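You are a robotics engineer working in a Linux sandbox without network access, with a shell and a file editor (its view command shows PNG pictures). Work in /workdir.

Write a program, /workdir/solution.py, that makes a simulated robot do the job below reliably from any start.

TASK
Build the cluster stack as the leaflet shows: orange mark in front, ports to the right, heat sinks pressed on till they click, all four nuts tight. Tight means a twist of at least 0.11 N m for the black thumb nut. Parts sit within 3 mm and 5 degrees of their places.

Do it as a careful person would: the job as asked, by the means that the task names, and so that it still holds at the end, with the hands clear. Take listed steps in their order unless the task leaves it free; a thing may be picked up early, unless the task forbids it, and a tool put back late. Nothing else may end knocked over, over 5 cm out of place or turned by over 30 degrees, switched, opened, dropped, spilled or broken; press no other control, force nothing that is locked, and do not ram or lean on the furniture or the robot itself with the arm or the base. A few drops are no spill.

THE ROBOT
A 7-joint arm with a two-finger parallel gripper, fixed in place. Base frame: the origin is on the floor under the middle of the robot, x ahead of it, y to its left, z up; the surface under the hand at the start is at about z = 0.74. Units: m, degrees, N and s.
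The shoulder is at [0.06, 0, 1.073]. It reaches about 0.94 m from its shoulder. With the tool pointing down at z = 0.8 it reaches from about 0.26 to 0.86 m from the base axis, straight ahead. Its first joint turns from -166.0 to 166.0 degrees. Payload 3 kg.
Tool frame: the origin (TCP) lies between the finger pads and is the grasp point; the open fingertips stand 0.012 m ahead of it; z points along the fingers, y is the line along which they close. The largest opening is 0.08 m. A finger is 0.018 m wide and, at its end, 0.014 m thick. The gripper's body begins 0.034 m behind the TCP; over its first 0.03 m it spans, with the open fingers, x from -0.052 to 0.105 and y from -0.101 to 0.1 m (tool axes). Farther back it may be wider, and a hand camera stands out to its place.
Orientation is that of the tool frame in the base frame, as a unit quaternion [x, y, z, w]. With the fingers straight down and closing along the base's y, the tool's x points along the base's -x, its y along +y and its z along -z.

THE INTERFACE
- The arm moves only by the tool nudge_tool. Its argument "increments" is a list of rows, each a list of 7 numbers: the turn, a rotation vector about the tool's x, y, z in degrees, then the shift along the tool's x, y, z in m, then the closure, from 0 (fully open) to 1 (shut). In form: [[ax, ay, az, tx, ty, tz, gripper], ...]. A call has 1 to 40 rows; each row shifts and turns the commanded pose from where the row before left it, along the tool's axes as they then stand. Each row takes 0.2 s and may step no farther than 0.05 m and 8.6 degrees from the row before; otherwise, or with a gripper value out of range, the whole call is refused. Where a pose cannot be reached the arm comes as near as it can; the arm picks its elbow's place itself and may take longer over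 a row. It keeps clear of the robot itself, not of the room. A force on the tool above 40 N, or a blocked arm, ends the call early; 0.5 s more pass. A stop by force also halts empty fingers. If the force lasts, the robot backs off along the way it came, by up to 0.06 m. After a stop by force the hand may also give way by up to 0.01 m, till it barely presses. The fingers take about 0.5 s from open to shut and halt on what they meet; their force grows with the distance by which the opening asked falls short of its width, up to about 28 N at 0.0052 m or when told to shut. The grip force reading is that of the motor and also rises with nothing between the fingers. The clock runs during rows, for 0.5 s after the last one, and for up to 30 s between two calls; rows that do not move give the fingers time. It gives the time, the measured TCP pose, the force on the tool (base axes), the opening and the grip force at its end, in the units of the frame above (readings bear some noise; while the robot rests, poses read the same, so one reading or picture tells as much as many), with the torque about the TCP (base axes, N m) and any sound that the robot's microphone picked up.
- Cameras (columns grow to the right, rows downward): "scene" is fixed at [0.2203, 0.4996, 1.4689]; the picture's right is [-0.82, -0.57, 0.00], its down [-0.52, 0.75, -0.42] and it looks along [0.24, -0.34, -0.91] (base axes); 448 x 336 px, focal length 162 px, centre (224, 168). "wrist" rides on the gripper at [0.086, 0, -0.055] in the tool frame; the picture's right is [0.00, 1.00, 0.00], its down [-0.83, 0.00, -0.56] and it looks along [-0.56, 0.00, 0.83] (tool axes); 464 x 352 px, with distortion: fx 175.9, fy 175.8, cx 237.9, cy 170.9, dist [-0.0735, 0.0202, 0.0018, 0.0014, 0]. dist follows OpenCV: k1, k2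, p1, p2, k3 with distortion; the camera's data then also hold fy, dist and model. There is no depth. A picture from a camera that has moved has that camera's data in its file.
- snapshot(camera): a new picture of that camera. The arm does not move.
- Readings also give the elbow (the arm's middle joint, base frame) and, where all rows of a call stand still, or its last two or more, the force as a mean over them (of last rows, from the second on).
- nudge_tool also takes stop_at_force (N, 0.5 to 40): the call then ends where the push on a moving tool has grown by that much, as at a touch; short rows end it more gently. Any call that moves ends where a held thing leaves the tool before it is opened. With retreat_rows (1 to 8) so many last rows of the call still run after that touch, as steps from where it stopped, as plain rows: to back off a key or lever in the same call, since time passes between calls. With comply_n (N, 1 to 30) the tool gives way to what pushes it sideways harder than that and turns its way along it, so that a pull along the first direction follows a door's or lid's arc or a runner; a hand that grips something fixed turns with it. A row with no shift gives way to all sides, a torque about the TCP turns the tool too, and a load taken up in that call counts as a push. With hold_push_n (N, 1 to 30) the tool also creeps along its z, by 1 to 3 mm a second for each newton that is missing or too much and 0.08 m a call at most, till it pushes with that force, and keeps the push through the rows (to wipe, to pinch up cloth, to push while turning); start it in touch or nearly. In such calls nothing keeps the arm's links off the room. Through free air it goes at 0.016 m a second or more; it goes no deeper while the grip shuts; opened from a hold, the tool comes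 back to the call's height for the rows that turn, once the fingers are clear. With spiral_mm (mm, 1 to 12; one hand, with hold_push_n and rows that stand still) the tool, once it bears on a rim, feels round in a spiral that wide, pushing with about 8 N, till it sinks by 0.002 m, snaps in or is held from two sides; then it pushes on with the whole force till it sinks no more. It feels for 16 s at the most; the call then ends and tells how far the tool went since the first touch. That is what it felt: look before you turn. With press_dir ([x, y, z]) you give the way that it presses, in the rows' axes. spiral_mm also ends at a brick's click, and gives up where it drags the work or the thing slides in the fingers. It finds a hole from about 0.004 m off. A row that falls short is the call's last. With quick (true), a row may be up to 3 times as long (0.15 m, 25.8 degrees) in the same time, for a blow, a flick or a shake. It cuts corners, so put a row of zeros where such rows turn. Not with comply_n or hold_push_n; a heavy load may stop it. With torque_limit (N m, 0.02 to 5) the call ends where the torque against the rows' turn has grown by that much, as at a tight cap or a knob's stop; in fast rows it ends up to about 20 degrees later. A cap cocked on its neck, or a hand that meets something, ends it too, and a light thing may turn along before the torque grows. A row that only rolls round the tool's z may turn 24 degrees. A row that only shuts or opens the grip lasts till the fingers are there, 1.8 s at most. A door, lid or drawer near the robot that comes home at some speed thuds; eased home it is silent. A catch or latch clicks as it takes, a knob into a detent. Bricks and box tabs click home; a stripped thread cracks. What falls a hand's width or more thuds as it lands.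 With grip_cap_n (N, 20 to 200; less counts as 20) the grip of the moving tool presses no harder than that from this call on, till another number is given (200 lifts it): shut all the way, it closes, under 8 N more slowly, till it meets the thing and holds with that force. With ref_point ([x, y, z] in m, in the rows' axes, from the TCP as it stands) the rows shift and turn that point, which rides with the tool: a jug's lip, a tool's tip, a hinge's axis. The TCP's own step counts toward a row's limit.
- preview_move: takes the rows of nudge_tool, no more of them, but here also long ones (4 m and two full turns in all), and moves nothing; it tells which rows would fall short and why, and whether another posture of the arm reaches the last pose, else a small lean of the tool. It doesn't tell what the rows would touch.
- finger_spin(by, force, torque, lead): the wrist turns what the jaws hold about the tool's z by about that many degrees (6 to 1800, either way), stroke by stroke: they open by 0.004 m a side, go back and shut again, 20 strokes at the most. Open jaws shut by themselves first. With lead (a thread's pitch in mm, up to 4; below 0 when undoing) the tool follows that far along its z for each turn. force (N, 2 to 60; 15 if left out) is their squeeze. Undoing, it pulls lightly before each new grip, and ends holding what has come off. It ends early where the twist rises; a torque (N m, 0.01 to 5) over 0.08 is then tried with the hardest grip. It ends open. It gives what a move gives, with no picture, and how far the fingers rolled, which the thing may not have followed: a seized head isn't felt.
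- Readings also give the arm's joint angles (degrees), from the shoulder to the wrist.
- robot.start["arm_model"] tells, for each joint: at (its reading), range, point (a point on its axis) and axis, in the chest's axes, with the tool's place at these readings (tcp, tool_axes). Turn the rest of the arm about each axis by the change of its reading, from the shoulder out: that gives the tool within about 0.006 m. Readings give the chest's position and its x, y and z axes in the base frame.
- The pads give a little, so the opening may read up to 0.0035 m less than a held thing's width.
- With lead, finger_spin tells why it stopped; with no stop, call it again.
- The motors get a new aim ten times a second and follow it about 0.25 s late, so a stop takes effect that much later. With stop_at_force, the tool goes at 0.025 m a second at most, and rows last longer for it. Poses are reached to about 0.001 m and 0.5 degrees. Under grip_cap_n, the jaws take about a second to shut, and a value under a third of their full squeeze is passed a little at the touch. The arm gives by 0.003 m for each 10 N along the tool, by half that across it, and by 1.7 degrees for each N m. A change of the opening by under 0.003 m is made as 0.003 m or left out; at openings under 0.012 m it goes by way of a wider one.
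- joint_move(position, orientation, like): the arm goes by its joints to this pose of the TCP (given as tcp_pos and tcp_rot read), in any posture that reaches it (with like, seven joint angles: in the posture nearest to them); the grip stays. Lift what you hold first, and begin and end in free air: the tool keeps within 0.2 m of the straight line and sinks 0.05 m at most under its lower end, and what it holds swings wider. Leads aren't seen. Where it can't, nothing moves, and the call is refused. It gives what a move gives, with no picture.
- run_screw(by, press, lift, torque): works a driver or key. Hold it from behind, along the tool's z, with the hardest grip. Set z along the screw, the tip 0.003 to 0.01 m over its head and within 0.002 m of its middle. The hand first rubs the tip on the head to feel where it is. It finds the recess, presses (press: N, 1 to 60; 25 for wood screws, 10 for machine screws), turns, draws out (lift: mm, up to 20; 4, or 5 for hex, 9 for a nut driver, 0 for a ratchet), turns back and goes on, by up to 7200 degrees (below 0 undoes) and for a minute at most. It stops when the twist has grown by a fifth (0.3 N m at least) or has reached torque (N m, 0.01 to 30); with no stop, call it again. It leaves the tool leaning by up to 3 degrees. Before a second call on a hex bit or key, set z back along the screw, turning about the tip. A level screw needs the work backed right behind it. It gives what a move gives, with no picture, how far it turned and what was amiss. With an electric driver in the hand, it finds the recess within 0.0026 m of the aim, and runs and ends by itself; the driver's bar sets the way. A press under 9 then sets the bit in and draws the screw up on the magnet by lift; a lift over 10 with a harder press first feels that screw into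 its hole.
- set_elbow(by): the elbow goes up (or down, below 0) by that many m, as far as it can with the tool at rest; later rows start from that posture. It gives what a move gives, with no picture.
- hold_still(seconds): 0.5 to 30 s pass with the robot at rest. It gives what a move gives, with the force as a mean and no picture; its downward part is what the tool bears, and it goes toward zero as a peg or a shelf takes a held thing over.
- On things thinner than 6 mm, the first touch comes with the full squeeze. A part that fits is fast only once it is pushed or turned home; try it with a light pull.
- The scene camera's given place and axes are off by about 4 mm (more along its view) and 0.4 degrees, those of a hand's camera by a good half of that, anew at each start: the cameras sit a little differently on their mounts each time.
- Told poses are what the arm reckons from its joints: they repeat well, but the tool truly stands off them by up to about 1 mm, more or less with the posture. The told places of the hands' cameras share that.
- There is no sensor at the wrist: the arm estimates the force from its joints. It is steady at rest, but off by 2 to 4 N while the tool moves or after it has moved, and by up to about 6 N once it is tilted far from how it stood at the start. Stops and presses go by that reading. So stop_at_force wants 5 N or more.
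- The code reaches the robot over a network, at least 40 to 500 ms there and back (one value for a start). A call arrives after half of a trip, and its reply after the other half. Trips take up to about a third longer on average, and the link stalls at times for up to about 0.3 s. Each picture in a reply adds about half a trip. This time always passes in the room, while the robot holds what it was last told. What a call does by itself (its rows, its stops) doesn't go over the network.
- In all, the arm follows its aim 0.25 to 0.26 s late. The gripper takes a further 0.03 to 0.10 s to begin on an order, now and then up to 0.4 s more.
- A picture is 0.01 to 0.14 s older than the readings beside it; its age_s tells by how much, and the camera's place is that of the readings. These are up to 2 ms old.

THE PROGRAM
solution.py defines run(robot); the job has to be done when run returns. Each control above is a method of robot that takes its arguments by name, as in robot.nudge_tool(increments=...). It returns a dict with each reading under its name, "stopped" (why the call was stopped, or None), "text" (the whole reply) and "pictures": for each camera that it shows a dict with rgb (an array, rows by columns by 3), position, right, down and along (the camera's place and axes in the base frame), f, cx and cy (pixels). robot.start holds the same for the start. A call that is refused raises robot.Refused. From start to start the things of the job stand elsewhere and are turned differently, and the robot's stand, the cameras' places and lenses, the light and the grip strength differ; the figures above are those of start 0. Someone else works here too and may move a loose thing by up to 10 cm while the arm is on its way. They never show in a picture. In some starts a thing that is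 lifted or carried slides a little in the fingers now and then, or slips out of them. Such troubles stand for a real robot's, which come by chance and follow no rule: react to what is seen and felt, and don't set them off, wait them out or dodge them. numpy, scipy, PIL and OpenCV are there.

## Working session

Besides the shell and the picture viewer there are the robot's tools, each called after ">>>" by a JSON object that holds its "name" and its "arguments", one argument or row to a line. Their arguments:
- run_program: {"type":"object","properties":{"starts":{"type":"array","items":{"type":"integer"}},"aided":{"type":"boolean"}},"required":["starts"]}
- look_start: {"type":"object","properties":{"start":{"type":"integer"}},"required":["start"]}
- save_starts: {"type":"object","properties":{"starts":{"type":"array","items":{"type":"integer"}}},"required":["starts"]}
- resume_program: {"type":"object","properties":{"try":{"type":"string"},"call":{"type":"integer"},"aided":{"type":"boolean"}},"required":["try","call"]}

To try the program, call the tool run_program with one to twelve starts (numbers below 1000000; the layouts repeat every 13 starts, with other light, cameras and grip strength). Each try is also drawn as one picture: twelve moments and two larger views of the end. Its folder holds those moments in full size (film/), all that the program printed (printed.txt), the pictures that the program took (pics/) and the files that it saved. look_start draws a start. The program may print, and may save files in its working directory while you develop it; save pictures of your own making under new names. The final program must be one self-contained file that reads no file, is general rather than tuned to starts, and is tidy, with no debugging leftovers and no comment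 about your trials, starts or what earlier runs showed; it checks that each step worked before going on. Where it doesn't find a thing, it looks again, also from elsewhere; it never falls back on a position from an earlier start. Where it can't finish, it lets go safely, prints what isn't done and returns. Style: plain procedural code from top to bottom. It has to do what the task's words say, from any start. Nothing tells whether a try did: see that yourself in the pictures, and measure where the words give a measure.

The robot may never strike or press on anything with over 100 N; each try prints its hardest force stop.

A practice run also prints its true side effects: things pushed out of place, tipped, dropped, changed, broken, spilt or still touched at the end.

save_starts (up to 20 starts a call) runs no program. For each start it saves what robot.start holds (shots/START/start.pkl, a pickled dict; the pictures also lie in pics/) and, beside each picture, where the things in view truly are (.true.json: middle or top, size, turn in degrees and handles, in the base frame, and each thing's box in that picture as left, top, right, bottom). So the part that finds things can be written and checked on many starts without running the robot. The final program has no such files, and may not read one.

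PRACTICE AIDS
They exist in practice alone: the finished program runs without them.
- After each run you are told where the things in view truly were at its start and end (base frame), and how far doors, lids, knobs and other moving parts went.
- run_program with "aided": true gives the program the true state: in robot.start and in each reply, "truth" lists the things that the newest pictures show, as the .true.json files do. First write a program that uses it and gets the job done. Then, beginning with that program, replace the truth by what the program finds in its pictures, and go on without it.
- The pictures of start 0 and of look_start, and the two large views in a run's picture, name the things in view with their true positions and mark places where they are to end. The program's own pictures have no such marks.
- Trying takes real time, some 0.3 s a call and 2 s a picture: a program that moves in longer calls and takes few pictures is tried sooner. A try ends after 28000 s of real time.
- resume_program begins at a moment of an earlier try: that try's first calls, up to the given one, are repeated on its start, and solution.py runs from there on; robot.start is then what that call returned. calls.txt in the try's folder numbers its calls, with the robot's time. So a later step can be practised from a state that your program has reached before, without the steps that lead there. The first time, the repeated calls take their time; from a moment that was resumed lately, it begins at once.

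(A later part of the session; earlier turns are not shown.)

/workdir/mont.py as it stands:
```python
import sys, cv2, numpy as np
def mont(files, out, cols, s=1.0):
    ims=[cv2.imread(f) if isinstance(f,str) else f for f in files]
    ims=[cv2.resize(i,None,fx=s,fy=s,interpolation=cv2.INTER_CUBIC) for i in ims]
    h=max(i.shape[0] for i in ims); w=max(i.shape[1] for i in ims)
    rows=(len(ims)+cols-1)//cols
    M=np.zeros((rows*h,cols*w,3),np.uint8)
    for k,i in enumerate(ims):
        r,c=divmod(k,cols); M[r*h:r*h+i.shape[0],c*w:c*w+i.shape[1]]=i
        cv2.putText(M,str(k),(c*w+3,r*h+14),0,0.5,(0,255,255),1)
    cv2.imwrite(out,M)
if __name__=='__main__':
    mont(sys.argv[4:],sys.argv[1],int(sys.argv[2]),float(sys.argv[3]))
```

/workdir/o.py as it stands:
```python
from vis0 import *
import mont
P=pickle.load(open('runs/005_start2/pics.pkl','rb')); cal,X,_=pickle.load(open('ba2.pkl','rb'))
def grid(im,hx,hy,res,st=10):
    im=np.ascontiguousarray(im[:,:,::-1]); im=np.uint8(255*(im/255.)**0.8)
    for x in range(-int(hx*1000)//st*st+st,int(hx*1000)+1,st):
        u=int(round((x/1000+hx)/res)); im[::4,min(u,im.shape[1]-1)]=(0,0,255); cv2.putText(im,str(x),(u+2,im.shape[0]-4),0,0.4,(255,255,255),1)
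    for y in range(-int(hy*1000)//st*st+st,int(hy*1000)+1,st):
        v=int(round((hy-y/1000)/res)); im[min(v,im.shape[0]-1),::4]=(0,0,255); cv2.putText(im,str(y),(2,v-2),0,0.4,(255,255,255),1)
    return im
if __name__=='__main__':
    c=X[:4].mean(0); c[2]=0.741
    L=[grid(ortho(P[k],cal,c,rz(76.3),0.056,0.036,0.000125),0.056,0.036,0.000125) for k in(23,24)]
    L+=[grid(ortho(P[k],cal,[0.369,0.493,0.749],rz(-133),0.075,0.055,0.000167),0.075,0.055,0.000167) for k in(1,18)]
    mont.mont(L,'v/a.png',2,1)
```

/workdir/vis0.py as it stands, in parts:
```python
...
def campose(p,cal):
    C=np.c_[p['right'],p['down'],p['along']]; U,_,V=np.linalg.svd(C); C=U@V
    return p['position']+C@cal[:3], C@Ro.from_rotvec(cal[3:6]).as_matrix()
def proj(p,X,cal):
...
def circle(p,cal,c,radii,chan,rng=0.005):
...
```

View /workdir/v/a.png

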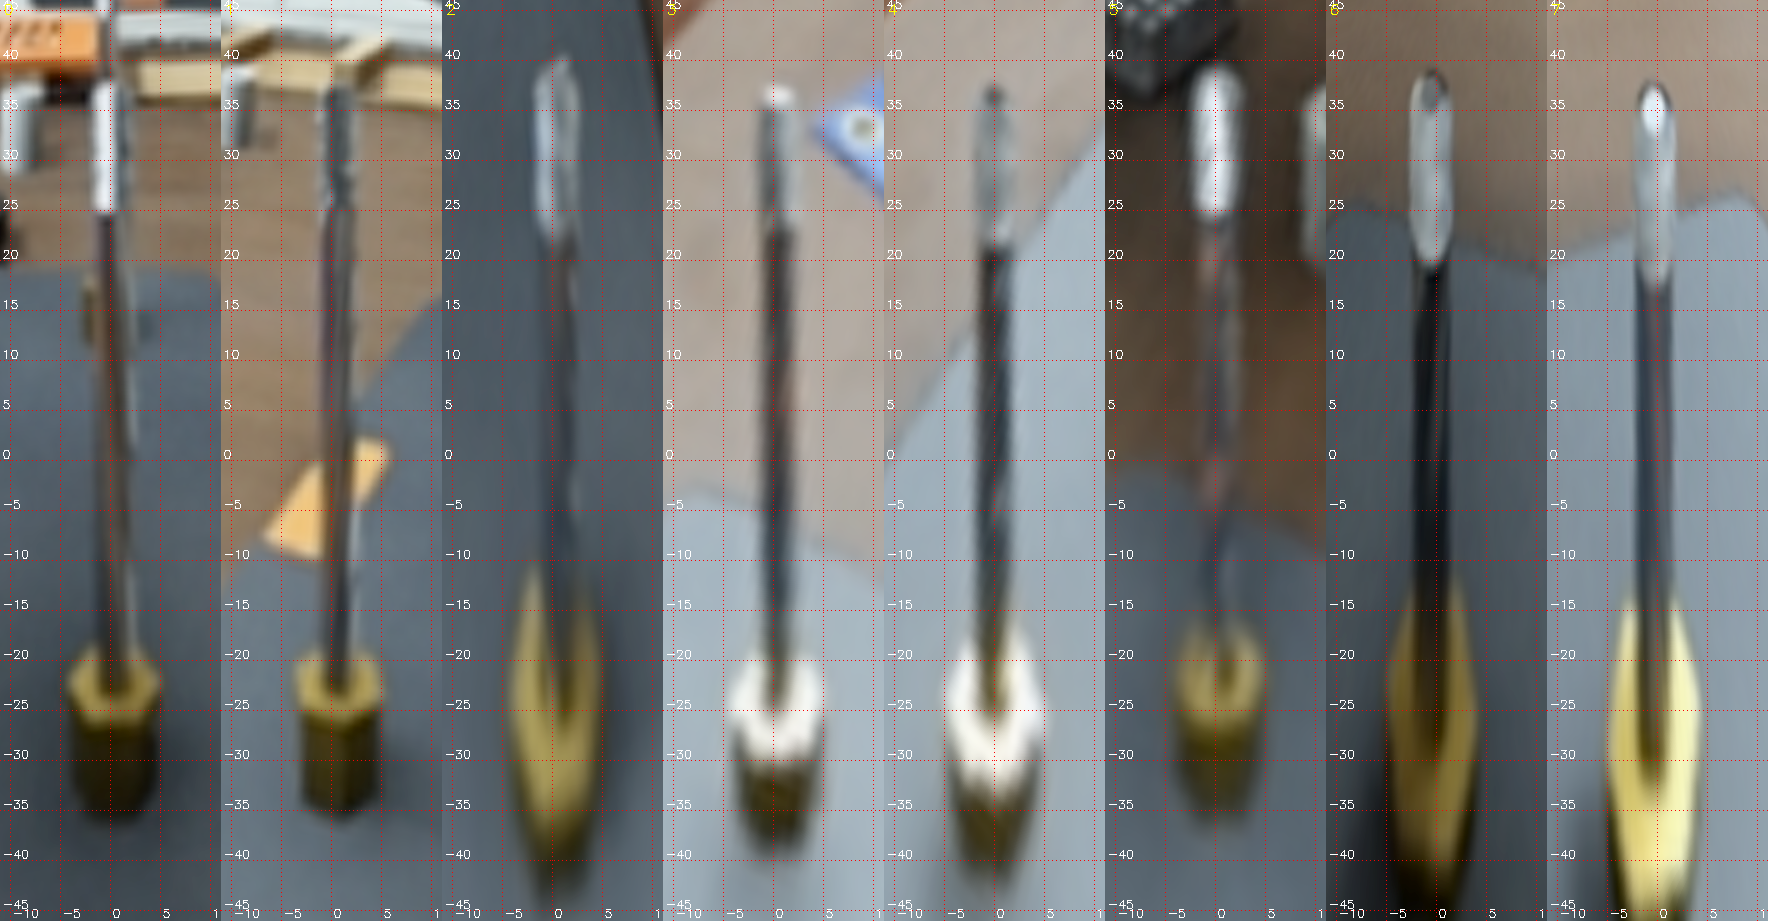

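```bash
cd /workdir
mkdir -p src; cat > src/a_core.py <<'E'
import itertools

import cv2
import numpy as np
from scipy.spatial.transform import Rotation

# Lengths are in mm and angles in degrees. A pose is a 4 x 4 matrix in the robot's base frame.

UP = np.array([0.0, 0.0, 1.0])
S = {"lens_shift": np.eye(4)}


# ---------------------------------------------------------------- geometry

def pose(at=(0, 0, 0), yaw=0.0, turn=None):
    T = np.eye(4)
    T[:3, :3] = Rotation.from_rotvec((0, 0, yaw) if turn is None else turn, degrees=True).as_matrix()
    T[:3, 3] = at
    return T


def inv(T):
    out = np.eye(4)
    out[:3, :3] = T[:3, :3].T
    out[:3, 3] = -T[:3, :3].T @ T[:3, 3]
    return out


def carry(T, points):
    return np.asarray(points, float) @ T[:3, :3].T + T[:3, 3]


def shifted(T, by):
    return pose(by) @ T


def turn_of(T):
    return Rotation.from_matrix(T[:3, :3]).as_rotvec(degrees=True)


def yaw_of(T):
    return np.degrees(np.arctan2(T[1, 0], T[0, 0]))


def tilt_of(T):
    return np.degrees(np.arccos(min(1.0, abs(T[2, 2]))))


def wrap(angle, period=360.0):
    return (angle + period / 2) % period - period / 2


def norm(v):
    return np.linalg.norm(v, axis=-1)


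def unit(v):
    return v / np.maximum(norm(v), 1e-9)[..., None]


def grid(*axes):
    return np.stack(np.meshgrid(*axes, indexing="ij"), -1).reshape(-1, len(axes)).astype(float)


def nudged(T, step):
    """T shifted by step[:3] and turned about its own origin by step[3:], along the base axes."""
    out = pose(turn=step[3:]) @ T
    out[:3, 3] = T[:3, 3] + step[:3]
    return out


# ---------------------------------------------------------------- pictures

def make_view(picture, tool=None, opening=80.0):
    axes = np.column_stack([picture["right"], picture["down"], picture["along"]])
    told = pose(1000 * np.asarray(picture["position"]), turn=Rotation.from_matrix(axes).as_rotvec(degrees=True))
    return {"rgb": np.float32(picture["rgb"]), "told": told, "tool": tool, "opening": opening,
            "focal": np.array([picture["f"], picture.get("fy", picture["f"])]),
            "centre": np.array([picture["cx"], picture["cy"]]) - 0.5,
            "dist": np.asarray(picture.get("dist", np.zeros(5)), float)}


def eye(view):
    return view["told"] @ S["lens_shift"] if view["tool"] is not None else view["told"]


def project(view, points, camera=None):
    q = carry(inv(eye(view) if camera is None else camera), points)
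    depth = np.maximum(q[..., 2], 1e-3)
    x, y = np.clip(q[..., 0] / depth, -3, 3), np.clip(q[..., 1] / depth, -3, 3)
    k1, k2, p1, p2, k3 = view["dist"]
    r = x * x + y * y
    radial = 1 + r * (k1 + r * (k2 + r * k3))
    u = x * radial + 2 * p1 * x * y + p2 * (r + 2 * x * x)
    v = y * radial + 2 * p2 * x * y + p1 * (r + 2 * y * y)
    return np.stack([u, v], -1) * view["focal"] + view["centre"]


def rays(view, pixels):
    flat = (np.asarray(pixels, float).reshape(-1, 1, 2) - view["centre"]) / view["focal"]
    flat = cv2.undistortPoints(flat, np.eye(3), view["dist"]).reshape(-1, 2)
    return unit(np.column_stack([flat, np.ones(len(flat))]) @ eye(view)[:3, :3].T)


def on_level(view, pixels, z):
    ray, origin = rays(view, pixels), eye(view)[:3, 3]
    return origin + ray * ((z - origin[2]) / np.minimum(ray[:, 2], -1e-3))[:, None]


def sample(image, pixels, how=cv2.INTER_LINEAR):
    flat = np.float32(pixels).reshape(-1, 2)
    padded = np.concatenate([flat, np.zeros((1024 - len(flat) % 1024, 2), np.float32)]).reshape(-1, 1024, 2)
    values = cv2.remap(image, padded, None, how, borderMode=cv2.BORDER_REPLICATE)
    return values.reshape(-1, *image.shape[2:])[:len(flat)].reshape(pixels.shape[:-1] + image.shape[2:])


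def in_picture(view, pixels, margin=3):
    rows, columns = view["rgb"].shape[:2]
    return np.all((pixels > margin) & (pixels < [columns - 1 - margin, rows - 1 - margin]), axis=-1)


def hidden(origin, points, blockers):
    """Which points lie behind a box, seen from origin. Blockers are (pose, boxes as low and high corners)."""
    out = np.zeros(len(points), bool)
    for T, boxes in blockers:
        start = carry(inv(T), points)[:, None]
        way = carry(inv(T), origin) - start
        way[np.abs(way) < 1e-9] = 1e-9
        a, b = (boxes[:, 0] + 0.1 - start) / way, (boxes[:, 1] - 0.1 - start) / way
        enter, leave = np.minimum(a, b).max(-1), np.maximum(a, b).min(-1)
        out |= ((enter < leave) & (leave > 0) & (enter < 1)).any(-1)
    return out


def box(x0, x1, y0, y1, z0, z1):
    return [[min(x0, x1), min(y0, y1), z0], [max(x0, x1), max(y0, y1), z1]]


def finger_boxes(opening, spare=0.0):
    steps = [(0, 14, 9, -8, 12), (4, 20, 10, -18, -8), (8, 27, 11, -36, -18)]
    return np.array([box(-half - spare, half + spare, side * (opening / 2 + inner - spare),
                         side * (opening / 2 + outer + spare), z0, z1 + spare)
                     for inner, outer, half, z0, z1 in steps for side in (-1, 1)], float)


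def in_sight(view, points, blockers=()):
    blockers = list(blockers)
    if view["tool"] is not None:
        hand = np.concatenate([finger_boxes(view["opening"], 1.5), [box(-40, 26, -105, 105, -100, -32)]])
        blockers.append((view["tool"], hand))
    return in_picture(view, project(view, points)) & ~hidden(eye(view)[:3, 3], points, blockers)


# ---------------------------------------------------------------- edge fitting

def edge(points, outward, colour=(0, 0, 0), wall=0.0, weight=1.0):
    """Rows of: point, outward direction, direction along the edge, colour inside less outside, wall, weight."""
    points, outward = np.asarray(points, float), np.asarray(outward, float)
    rest = np.tile([*unit(np.array(colour, float)), wall, weight], (len(points), 1))
    return np.hstack([points, np.broadcast_to(outward, points.shape),
                      np.broadcast_to(np.cross(UP, outward), points.shape), rest])


def ring(x, y, z, radius, count, **kind):
    angle = np.linspace(0, 2 * np.pi, count, endpoint=False)
    outward = np.column_stack([np.cos(angle), np.sin(angle), 0 * angle])
    return edge([x, y, z] + radius * outward, outward, **kind)


def rim(x, y, z, length, width, corner=1.5, pitch=3.0, **kind):
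    parts = []
    for outward, reach, span in (((1, 0, 0), length, width), ((-1, 0, 0), length, width),
                                 ((0, 1, 0), width, length), ((0, -1, 0), width, length)):
        count = max(1, round((span - 2 * corner) / pitch))
        along = ((np.arange(count) + 0.5) / count - 0.5) * (span - 2 * corner)
        middle = np.array([x, y, z]) + np.array(outward) * reach / 2
        parts.append(edge(middle + along[:, None] * np.cross(UP, outward), outward, **kind))
    return np.vstack(parts)


def flanks(posts, origin):
    """The outlines of upright cylinders (x, y, radius, low, high, colour) as seen from origin."""
    parts = []
    for x, y, radius, low, high, colour in posts:
        toward = np.array([origin[0] - x, origin[1] - y, 0.0])
        share = radius / max(norm(toward), 1e-6)
        if share > 0.3:
            continue
        for side in (-1, 1):
            outward = share * unit(toward) + side * np.sqrt(1 - share ** 2) * np.cross(UP, unit(toward))
            heights = np.linspace(low, high, max(2, round((high - low) / 2.5)))
            part = edge([x, y, 0] + radius * outward + heights[:, None] * UP, outward, colour)
            part[:, 6:9] = UP
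            parts.append(part)
    return parts


def probes(view, model, T, blockers):
    """The model's edge points that this view shows well, and their normals in the picture."""
    origin = carry(inv(T), eye(view)[:3, 3])
    rows = np.vstack([model["edges"]] + flanks(model["posts"], origin))
    at, outward, along, wall = rows[:, :3], rows[:, 3:6], rows[:, 6:9], rows[:, 12]
    pixel = project(view, carry(T, at))
    tangent = unit(project(view, carry(T, at + 0.2 * along)) - pixel)
    normal = np.column_stack([tangent[:, 1], -tangent[:, 0]])
    normal *= np.sign(np.sum(normal * (project(view, carry(T, at + 0.2 * outward)) - pixel), 1))[:, None]
    foot = np.sum(normal * (project(view, carry(T, at - wall[:, None] * UP)) - pixel), 1)
    keep = (foot < 0.5) | (foot > 3.5)
    blockers = [*blockers, (T, model["boxes"])]
    for aside in (-0.7, 0.7):
        keep &= in_sight(view, carry(T, at + aside * outward + 0.2 * UP), blockers)
    return rows[keep], pixel[keep], normal[keep]


def find_edges(view, rows, pixel, normal, reach):
    """For each probe: how far along its normal the edge lies (px), and how clear it is (0 to 1)."""
    steps = np.arange(-reach - 1.5, reach + 1.6, 0.5)
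    line = sample(view["rgb"], pixel[:, None] + steps[None, :, None] * normal[:, None], cv2.INTER_CUBIC)
    drop = (line[:, :-4] + line[:, 1:-3] - line[:, 3:-1] - line[:, 4:]) / 3
    colour = rows[:, None, 9:12]
    strength = np.where(norm(colour) > 0, np.sum(drop * colour, -1), norm(drop))
    strength /= line.mean((1, 2))[:, None] + 40
    left, middle, right = strength[:, :-2], strength[:, 1:-1], strength[:, 2:]
    peaks = np.where((middle >= left) & (middle > right), np.sqrt(np.maximum(middle, 0)), 0)
    best = np.argmax(peaks * np.exp(-(steps[3:-3] / reach) ** 2), 1)
    left, middle, right, peak = (a[np.arange(len(best)), best] for a in (left, middle, right, peaks))
    fine = np.clip(0.25 * (left - right) / np.minimum(left - 2 * middle + right, -1e-9), -0.25, 0.25)
    return steps[3:-3][best] + fine, np.clip((peak ** 2 - 0.012) / 0.04, 0, 1)


def fit_edges(views, model, T, free, blockers=(), reaches=(4, 3, 2, 1.5), lens=False):
    """Moves T (and with lens the camera on its mount) till the model's edges lie on those in the views.

    free lists how far each of x, y, z and the three turns may be off; 0 holds it. Returns the pose and
    the share of its visible edges that the pictures confirm."""
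    spread = np.array([*free, *([5, 5, 5, 0.3, 0.3, 0.3] if lens else [0] * 6)], float)
    active = np.flatnonzero(spread)
    first_pose, first_lens, x, support = T, S["lens_shift"], np.zeros(12), 0.0
    for reach in reaches:
        found = []
        for view in views:
            rows, pixel, normal = probes(view, model, T, blockers)
            if len(rows):
                offset, clear = find_edges(view, rows, pixel, normal, reach)
                found.append((view, rows[:, :3], pixel + offset[:, None] * normal, normal, clear, rows[:, 13]))
        if not found:
            return T, 0.0

        def misses(x):
            moved, shift = nudged(first_pose, x[:6]), first_lens @ pose(x[6:9], turn=x[9:])
            return np.concatenate([np.sum(normal * (project(view, carry(moved, at), view["told"] @ shift) - seen), 1)
                                   for view, at, seen, normal, _, _ in found])

        clear, weight = (np.concatenate([entry[k] for entry in found]) for k in (4, 5))
        miss = misses(x)
        slope = np.column_stack([(misses(x + 0.01 * np.eye(12)[k]) - miss) / 0.01 for k in active])
        step, prior = np.zeros(len(active)), 1 / spread[active] ** 2
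        for scale in np.geomspace(reach, max(0.35, reach / 5), 6):
            trust = clear * weight / (1 + ((miss + slope @ step) / scale) ** 2)
            step = -np.linalg.solve(slope.T @ (slope * trust[:, None]) + np.diag(prior),
                                    slope.T @ (trust * miss) + prior * x[active])
        x[active] += step
        T, S["lens_shift"] = nudged(first_pose, x[:6]), first_lens @ pose(x[6:9], turn=x[9:])
        confirmed = (clear > 0.3) & (np.abs(miss + slope @ step) < 0.8)
        support = np.sum(weight * confirmed) / max(weight.sum(), 12)
    return T, support
E
cat > dev.py <<'E'
import pickle,glob,mont,time
exec(''.join(open(f).read() for f in sorted(glob.glob('/workdir/src/[a-y]_*.py'))))
np.set_printoptions(precision=2,suppress=True,linewidth=200)
def oldview(p):
    t=p['tcp']; T=np.eye(4); T[:3,:3]=Rotation.from_quat(t['tcp_rot']).as_matrix(); T[:3,3]=1000*np.array(t['tcp_pos'])
    v=make_view(p,T,t['width']*1000); v['truth']=p.get('truth'); v['tag']=p.get('tag'); return v
def draw(view,items,s=3,blockers=(),crop=None):
    im=cv2.resize(np.uint8(255*(view['rgb'][:,:,::-1]/255)**0.8),None,fx=s,fy=s,interpolation=cv2.INTER_CUBIC)
    allp=[]
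    for model,T in items:
        rows,px,n=probes(view,model,T,blockers)
        if not len(rows): continue
        off,cl=find_edges(view,rows,px,n,2); allp.append(px)
        for p,o,c in zip(px,off,cl):
            cv2.circle(im,tuple(np.int32(((p+.5)*s-.5)*16)),20,(0,255,255) if c>.3 and abs(o)<.8 else (0,0,255),-1,cv2.LINE_AA,4)
    if crop and allp:
        c=np.vstack(allp); c=((c.min(0)+c.max(0))/2+.5)*s
        im=cv2.getRectSubPix(im,(crop,crop),(float(round(c[0]))-.5,float(round(c[1]))-.5))
    return im
def lensinfo(): return np.r_[S['lens_shift'][:3,3],turn_of(S['lens_shift'])]
E
cat > t1.py <<'E'
from dev import *
P=pickle.load(open('runs/005_start2/pics.pkl','rb')); V=[oldview(p) for p in P]
M=np.array([inv(v['tool'])@v['told'] for v in V]); print('mount',M.mean(0).round(5).tolist(),M.std(0).round(4).tolist())
RODS=[(39,22),(-39,22),(-39,-22),(39,-22)]
groups={'plate':rim(0,0,12,130,92,corner=12,wall=12),'mark':rim(0,-40.5,12.1,24,9,colour=(1,0.3,-0.6),pitch=2)}
boxes=np.array([box(-65,65,-46,46,0,12)]+[box(x-1.2,x+1.2,y-1.2,y+1.2,22,80) for x,y in RODS]+[box(x-2.5,x+2.5,y-2.5,y+2.5,12,22) for x,y in RODS])
groups['hex']=np.vstack([ring(x,y,22,4.2,12,colour=(1,1,-.3)) for x,y in RODS])
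m={'edges':np.vstack(list(groups.values())),'posts':[(x,y,2,71,79,(1,1,1)) for x,y in RODS],'boxes':boxes}
S['lens_shift']=pose([-1.7,-.8,1.8],turn=[.2,-.15,0])
t=time.time(); T,s=fit_edges(V[:21],m,pose([369,493,739],-133),[5,5,5,0,0,5],lens=True,reaches=(4,3,2,2,1.5,1.5)); print(T[:3,3],yaw_of(T),s,lensinfo(),time.time()-t)
def dims(views,T,m,name,rows):
    # per-edge-group offset along outward and z
    A=[];b=[];w=[]
    for v in views:
        r,px,n=probes(v,dict(m,edges=rows,posts=[]),T,())
        if not len(r): continue
        o,c=find_edges(v,r,px,n,2)
        J=[np.sum(n*(project(v,carry(T,r[:,:3]+.01*d))-px),1)/.01 for d in(r[:,3:6]*np.abs(r[:,3:4]),r[:,3:6]*np.abs(r[:,4:5]),[1,0,0],[0,1,0],UP)]
        A.append(np.array(J).T);b.append(o);w.append(c)
    A=np.vstack(A);b=np.concatenate(b);w=np.concatenate(w);x=np.zeros(5)
    for i in range(10):
        ww=w/(1+((A@x-b)/.3)**2); x=np.linalg.solve(A.T@(A*ww[:,None])+1e-3*np.eye(5),A.T@(ww*b))
    print(name,'grow x,y; shift x,y,z',x,len(b),'med',np.median(np.abs(A@x-b)[w>.3]).round(2),'clear',(w>.3).mean().round(2))
for k,g in groups.items(): dims(V[:21],T,m,k,g)
for k in range(21):
    T2,s=fit_edges([V[k]],m,T,[3,3,0,0,0,3]); print(k,(T2[:3,3]-T[:3,3])[:2],round(yaw_of(T2)-yaw_of(T),2),round(s,2),end=' | ')
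print()
mont.mont([draw(V[k],[(m,T)],crop=640) for k in(0,4,18)],'v/a.png',3)
G={'pcb':rim(0,0,0,92,58,wall=1.6),'rings':np.vstack([ring(x,y,0,4.3,14,colour=(1,0,-.5)) for x,y in RODS]),'holes':np.vstack([ring(x,y,0,2.3,8,colour=(-1,-1,0)) for x,y in RODS]),
 'lid':rim(-8,-2,2.5,21,21),'sub':rim(-8,-2,1,24,24),'can':rim(-34.5,0,1.5,12,14),'ram':rim(14.5,-2,1,11.5,15),'port1':rim(37.5,8,15.6,21,14.5),'port2':rim(37.5,-8,13.5,21,15)}
bm={'edges':np.vstack([G['pcb'],G['rings']]),'posts':[],'boxes':np.array([box(27,48,-15.5,15.5,0,13),box(-28,23,21.5,26.5,0,8.5)])}
for ks,T0 in((range(21,26),pose([552,361,740.6],76)),(range(27,31),pose([250,644,740.6],111))):
    vs=[V[k] for k in ks]
    T,s=fit_edges(vs,bm,T0,[5,5,5,5,5,5],reaches=(4,3,2,2,1.5,1.5)); print(T[:3,3],turn_of(T),s)
    for k,g in G.items(): dims(vs,T,bm,k,g)
E
python3 t1.py
```

```text
mount [[0.00014, -0.82683, -0.56245, 85.46782], [1.0, -1e-05, 0.00026, -0.14085], [-0.00022, -0.56245, 0.82683, -54.247], [0.0, 0.0, 0.0, 1.0]] [[0.0013, 0.0007, 0.0011, 0.3804], [0.0, 0.0013, 0.0011, 0.2956], [0.0011, 0.0011, 0.0007, 0.3784], [0.0, 0.0, 0.0, 0.0]]
[369.66 492.63 738.04] -133.38587228319258 0.8976444195176668 [-1.59  0.21  0.83  0.48 -0.13 -0.06] 0.32991623878479004Traceback (most recent call last):
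  File "/workdir/t1.py", line 24, in <module>
    for k,g in groups.items(): dims(V[:21],T,m,k,g)
                               ~~~~^^^^^^^^^^^^^^^^
  File "/workdir/t1.py", line 18, in dims
    J=[np.sum(n*(project(v,carry(T,r[:,:3]+.01*d))-px),1)/.01 for d in(r[:,3:6]*np.abs(r[:,3:4]),r[:,3:6]*np.abs(r[:,4:5]),[1,0,0],[0,1,0],UP)]
                                           ~~~^~
TypeError: can't multiply sequence by non-int of type 'float'
```

View /workdir/v/a.png

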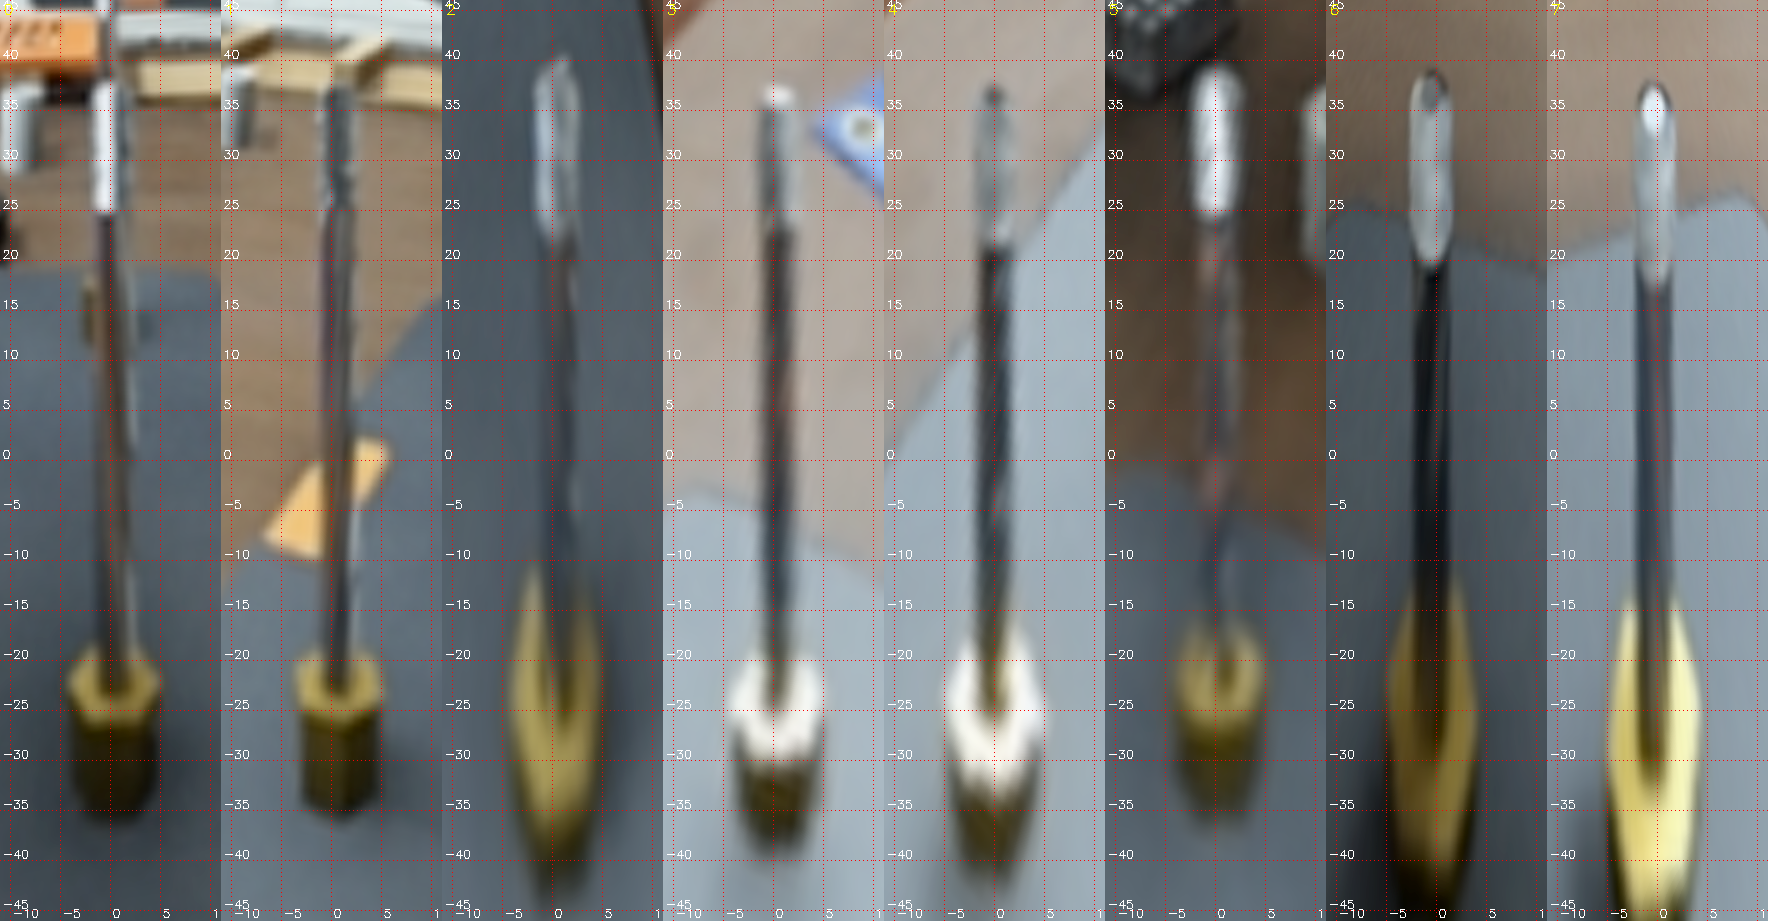

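```bash
cd /workdir; sed -i 's/\.01\*d))-px/.01*np.array(d)))-px/' t1.py; cat >> t1.py <<'E'
Mm=M.mean(0); Mm[:3,:3]=Rotation.from_matrix(Mm[:3,:3]).as_matrix()
for mode in('cam','tcp','cmd','avg'):
    W=[]
    for v,p in zip(V[:21],P):
        v=dict(v); C=np.eye(4); C[:3,3]=p['cmd'][0]*1000; C[:3,:3]=p['cmd'][1]
        if mode=='tcp': v['told']=v['tool']@Mm
        if mode=='cmd': v['told']=C@Mm
        if mode=='avg': D=inv(v['told'])@v['tool']@Mm; v['told']=v['told']@pose(D[:3,3]/2,turn=turn_of(D)/2)
        W.append(v)
    T,s=fit_edges(W,m,pose([369,493,739],-133),[5,5,5,0,0,5],lens=True,reaches=(4,3,2,2,1.5,1.5))
    D=[]
    for v in W:
        T2,_=fit_edges([v],m,T,[3,3,3,0,0,3]); D.append(np.r_[T2[:3,3]-T[:3,3],yaw_of(T2)-yaw_of(T)])
    print(mode,T[:3,3],s,lensinfo(),'scatter',np.std(D,0))
E
python3 t1.py
```

```text
mount [[0.00014, -0.82683, -0.56245, 85.46782], [1.0, -1e-05, 0.00026, -0.14085], [-0.00022, -0.56245, 0.82683, -54.247], [0.0, 0.0, 0.0, 1.0]] [[0.0013, 0.0007, 0.0011, 0.3804], [0.0, 0.0013, 0.0011, 0.2956], [0.0011, 0.0011, 0.0007, 0.3784], [0.0, 0.0, 0.0, 0.0]]
[369.66 492.63 738.04] -133.38587228319258 0.8976444195176668 [-1.59  0.21  0.83  0.48 -0.13 -0.06] 0.3527565002441406
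plate grow x,y; shift x,y,z [-0.11 -0.23 -0.02  0.12 -0.05] 1996 med 0.23 clear 1.0
mark grow x,y; shift x,y,z [0.23 0.2  0.22 0.22 1.02] 525 med 0.16 clear 1.0
hex grow x,y; shift x,y,z [ 0.03  0.05  0.39 -0.03  1.39] 844 med 0.23 clear 1.0
0 [-0.17 -0.1 ] 0.04 0.94 | 1 [ 0.09 -0.02] 0.05 0.97 | 2 [0.15 0.07] 0.0 0.9 | 3 [-0.14 -0.09] 0.04 0.93 | 4 [-0.35 -0.54] -0.02 0.85 | 5 [ 0.26 -0.29] 0.25 0.92 | 6 [0.02 0.5 ] 0.06 0.89 | 7 [-0.02  0.1 ] 0.05 0.94 | 8 [ 0.08 -0.05] 0.03 0.96 | 9 [-0.19  0.25] 0.02 0.94 | 10 [ 0.08 -0.22] 0.02 0.99 | 11 [ 0.13 -0.01] -0.06 0.94 | 12 [ 0.36 -0.43] -0.17 0.94 | 13 [-0.01  0.09] -0.01 0.93 | 14 [0.04 0.03] -0.03 0.97 | 15 [0.16 0.03] -0.11 0.92 | 16 [-0.1   0.15] -0.07 0.85 | 17 [-0.47 -0.38] -0.02 0.93 | 18 [ 0.26 -0.22] 0.06 0.85 | 19 [-0.46 -0.6 ] -0.02 0.9 | 20 [-0.27  0.14] -0.19 0.85 | 
[552.23 359.55 741.65] [ 0.12  0.13 76.23] 0.8987993138936535
pcb grow x,y; shift x,y,z [ 0.26  0.2   0.06 -0.07 -0.5 ] 344 med 0.17 clear 0.97
rings grow x,y; shift x,y,z [-0.01 -0.04  0.04 -0.07  0.07] 239 med 0.19 clear 1.0
holes grow x,y; shift x,y,z [-0.06 -0.11  0.04 -0.06  0.06] 135 med 0.18 clear 1.0
lid grow x,y; shift x,y,z [-0.17  0.03  0.12 -0.   -0.51] 120 med 0.14 clear 1.0
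sub grow x,y; shift x,y,z [ 0.24  0.16  0.06 -0.11 -0.89] 140 med 0.29 clear 1.0
can grow x,y; shift x,y,z [0.03 0.01 0.26 0.05 0.09] 70 med 0.25 clear 1.0
ram grow x,y; shift x,y,z [ 0.37  0.05  0.72  0.34 -0.92] 70 med 0.15 clear 1.0
port1 grow x,y; shift x,y,z [ 0.03  0.07  0.33 -0.42 -0.8 ] 100 med 0.19 clear 1.0
port2 grow x,y; shift x,y,z [ 0.05 -0.11  0.19  0.43 -0.49] 100 med 0.15 clear 0.99
[250.93 642.03 741.93] [ -0.12   0.16 111.47] 0.9289099526066351
pcb grow x,y; shift x,y,z [ 0.31  0.24  0.24 -0.11 -0.48] 239 med 0.18 clear 0.97
rings grow x,y; shift x,y,z [ 0.01 -0.06  0.14 -0.13 -0.22] 183 med 0.14 clear 1.0
holes grow x,y; shift x,y,z [-0.23 -0.2   0.09 -0.1  -0.11] 104 med 0.19 clear 1.0
lid grow x,y; shift x,y,z [-0.11 -0.01 -0.06  0.11 -0.17] 96 med 0.13 clear 1.0
sub grow x,y; shift x,y,z [ 0.25 -0.21 -0.22  0.18 -0.48] 112 med 0.37 clear 1.0
can grow x,y; shift x,y,z [-0.01  0.06  0.61 -0.03 -0.08] 56 med 0.08 clear 1.0
ram grow x,y; shift x,y,z [ 0.38  0.09  0.31  0.35 -0.78] 56 med 0.12 clear 0.98
port1 grow x,y; shift x,y,z [ 0.06 -0.35 -0.25 -0.01 -0.26] 66 med 0.13 clear 0.97
port2 grow x,y; shift x,y,z [ 0.02 -0.45 -0.49  0.26  0.02] 80 med 0.13 clear 0.99
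cam [369.66 492.63 738.06] 0.8982338099243061 [-1.59  0.28  0.82  0.5  -0.12 -0.06] scatter [0.32 0.22 0.68 0.1 ]
tcp [369.47 492.47 739.05] 0.829662670755506 [-1.42  0.48  0.12  0.41 -0.18 -0.01] scatter [0.49 0.36 0.79 0.12]
cmd [369.59 492.4  738.43] 0.8164183300534158 [-1.31  0.2   0.06  0.4  -0.12 -0.11] scatter [0.61 0.48 0.61 0.16]
avg [369.58 492.56 738.6 ] 0.8775852431525992 [-1.45  0.42  0.39  0.46 -0.17 -0.04] scatter [0.38 0.26 0.72 0.1 ]
```

```bash
cd /workdir; cat > joint.py <<'E'
from dev import *
def joint(views,T,m,groups,reach=2,lens=True,vp=(0.25,0.03)):
    """groups: name->(rows|posts, fixed-mask). linear solve of geometry + pose + lens + per-view"""
    names=list(groups); nv=len(views); N=5*len(names)+12+6*nv; A=[];b=[];w=[];gi=[]
    for vi,v in enumerate(views):
        for g,name in enumerate(names):
            rows=groups[name][0]
            mm=dict(m,edges=rows,posts=[]) if isinstance(rows,np.ndarray) else dict(m,edges=np.zeros((0,14)),posts=rows)
            r,px,n=probes(v,mm,T,())
            if not len(r): continue
            o,c=find_edges(v,r,px,n,reach); J=np.zeros((len(r),N)); at=r[:,:3]
            d=lambda q:np.sum(n*(q-px),1)/.01
            for k,dd in enumerate((r[:,3:6]*np.abs(r[:,3:4]),r[:,3:6]*np.abs(r[:,4:5]),[1,0,0],[0,1,0],UP)): J[:,5*g+k]=d(project(v,carry(T,at+.01*np.array(dd))))
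            for k in range(6):
                e=.01*np.eye(6)[k]; q=d(project(v,carry(nudged(T,e),at)))
                J[:,5*len(names)+k]=q; J[:,5*len(names)+12+6*vi+k]=q
                J[:,5*len(names)+6+k]=d(project(v,carry(T,at),eye(v)@pose(e[:3],turn=e[3:])))
            A.append(J);b.append(o);w.append(c);gi+=[g]*len(r)
    A=np.vstack(A);b=np.concatenate(b);w=np.concatenate(w);x=np.zeros(N);gi=np.array(gi)
    sp=np.r_[np.concatenate([np.array(groups[n][1])*3+1e-4 for n in names]),[5,5,5,.05,.05,5],np.array([5,5,5,.3,.3,.3])*(1 if lens else 1e-4),np.tile([vp[0]]*3+[vp[1]]*3,nv)]
    for i in range(12):
        ww=w/(1+((A@x-b)/.3)**2); x=np.linalg.solve(A.T@(A*ww[:,None])+np.diag(1/sp**2),A.T@(ww*b))
    for g,n in enumerate(names): k=(gi==g)&(w>.3); print('%6s'%n,x[5*g:5*g+5],k.sum(),'of',(gi==g).sum(),'med',np.median(np.abs(A@x-b)[k]).round(2))
    o=5*len(names); print('pose',T[:3,3]+x[o:o+3],x[o+3:o+6],'lens',lensinfo()+x[o+6:o+12],'views',x[o+12:].reshape(-1,6).std(0))
    return x
if __name__=='__main__':
    P=pickle.load(open('runs/005_start2/pics.pkl','rb')); V=[oldview(p) for p in P]
    RODS=[(39,22),(-39,22),(-39,-22),(39,-22)]
    boxes=np.array([box(-65,65,-46,46,0,10)]+[box(x-1.2,x+1.2,y-1.2,y+1.2,22,80) for x,y in RODS]+[box(x-2.5,x+2.5,y-2.5,y+2.5,12,22) for x,y in RODS])
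    G={'plate':(rim(0,0,10.5,130,92,corner=12,wall=11),[1,1,0,0,1]),'mark':(rim(0,-40.3,11.5,24,9,colour=(1,0.3,-0.6),pitch=2),[1,1,0,1,1]),
     'hex':(np.vstack([ring(x,y,22,4.2,12,colour=(1,1,-.3)) for x,y in RODS]),[1,1,0,0,0]),
     'thread':([(x,y,2,71,79,(1,1,1)) for x,y in RODS],[1,1,0,0,0]),
     'shank':([(x,y,1.8,30,64,(-1,-1,-1)) for x,y in RODS],[1,1,0,0,0])}
    m={'edges':np.vstack([G[k][0] for k in('plate','mark','hex')]),'posts':G['thread'][0],'boxes':boxes}
    S['lens_shift']=pose([-1.7,-.8,1.8],turn=[.2,-.15,0])
    T,s=fit_edges(V[:21],m,pose([369,493,739],-133),[5,5,5,0,0,5],lens=True,reaches=(4,3,2,2,1.5,1.5)); print(T[:3,3],yaw_of(T),s,lensinfo())
    joint(V[:21],T,m,G)
    mont.mont([draw(V[k],[(m,T)],crop=640) for k in(0,4,18)],'v/a.png',3)
E
python3 joint.py
```

```text
[369.65 492.55 739.25] -133.39258103330485 0.931868743047831 [-1.72  0.31  0.97  0.49 -0.1  -0.05]
 plate [-0.73 -0.64 -0.    0.    0.85] 2025 of 2025 med 0.17
  mark [0.16 0.14 0.   0.15 0.66] 525 of 526 med 0.09
   hex [ 0.06  0.08  0.   -0.   -0.  ] 842 of 845 med 0.19
thread [ 0.01  0.06 -0.    0.    0.  ] 180 of 200 med 0.3
 shank [0. 0. 0. 0. 0.] 0 of 0 med nan
pose [369.68 492.41 739.05] [ 0.02 -0.03 -0.04] lens [-2.05 -0.68  1.88  0.23 -0.01 -0.  ] views [0.08 0.1  0.07 0.   0.   0.  ]
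numpy/_core/fromnumeric.py:3860: RuntimeWarning: Mean of empty slice.
  return _methods._mean(a, axis=axis, dtype=dtype,
numpy/_core/_methods.py:144: RuntimeWarning: invalid value encountered in scalar divide
  ret = ret.dtype.type(ret / rcount)
```

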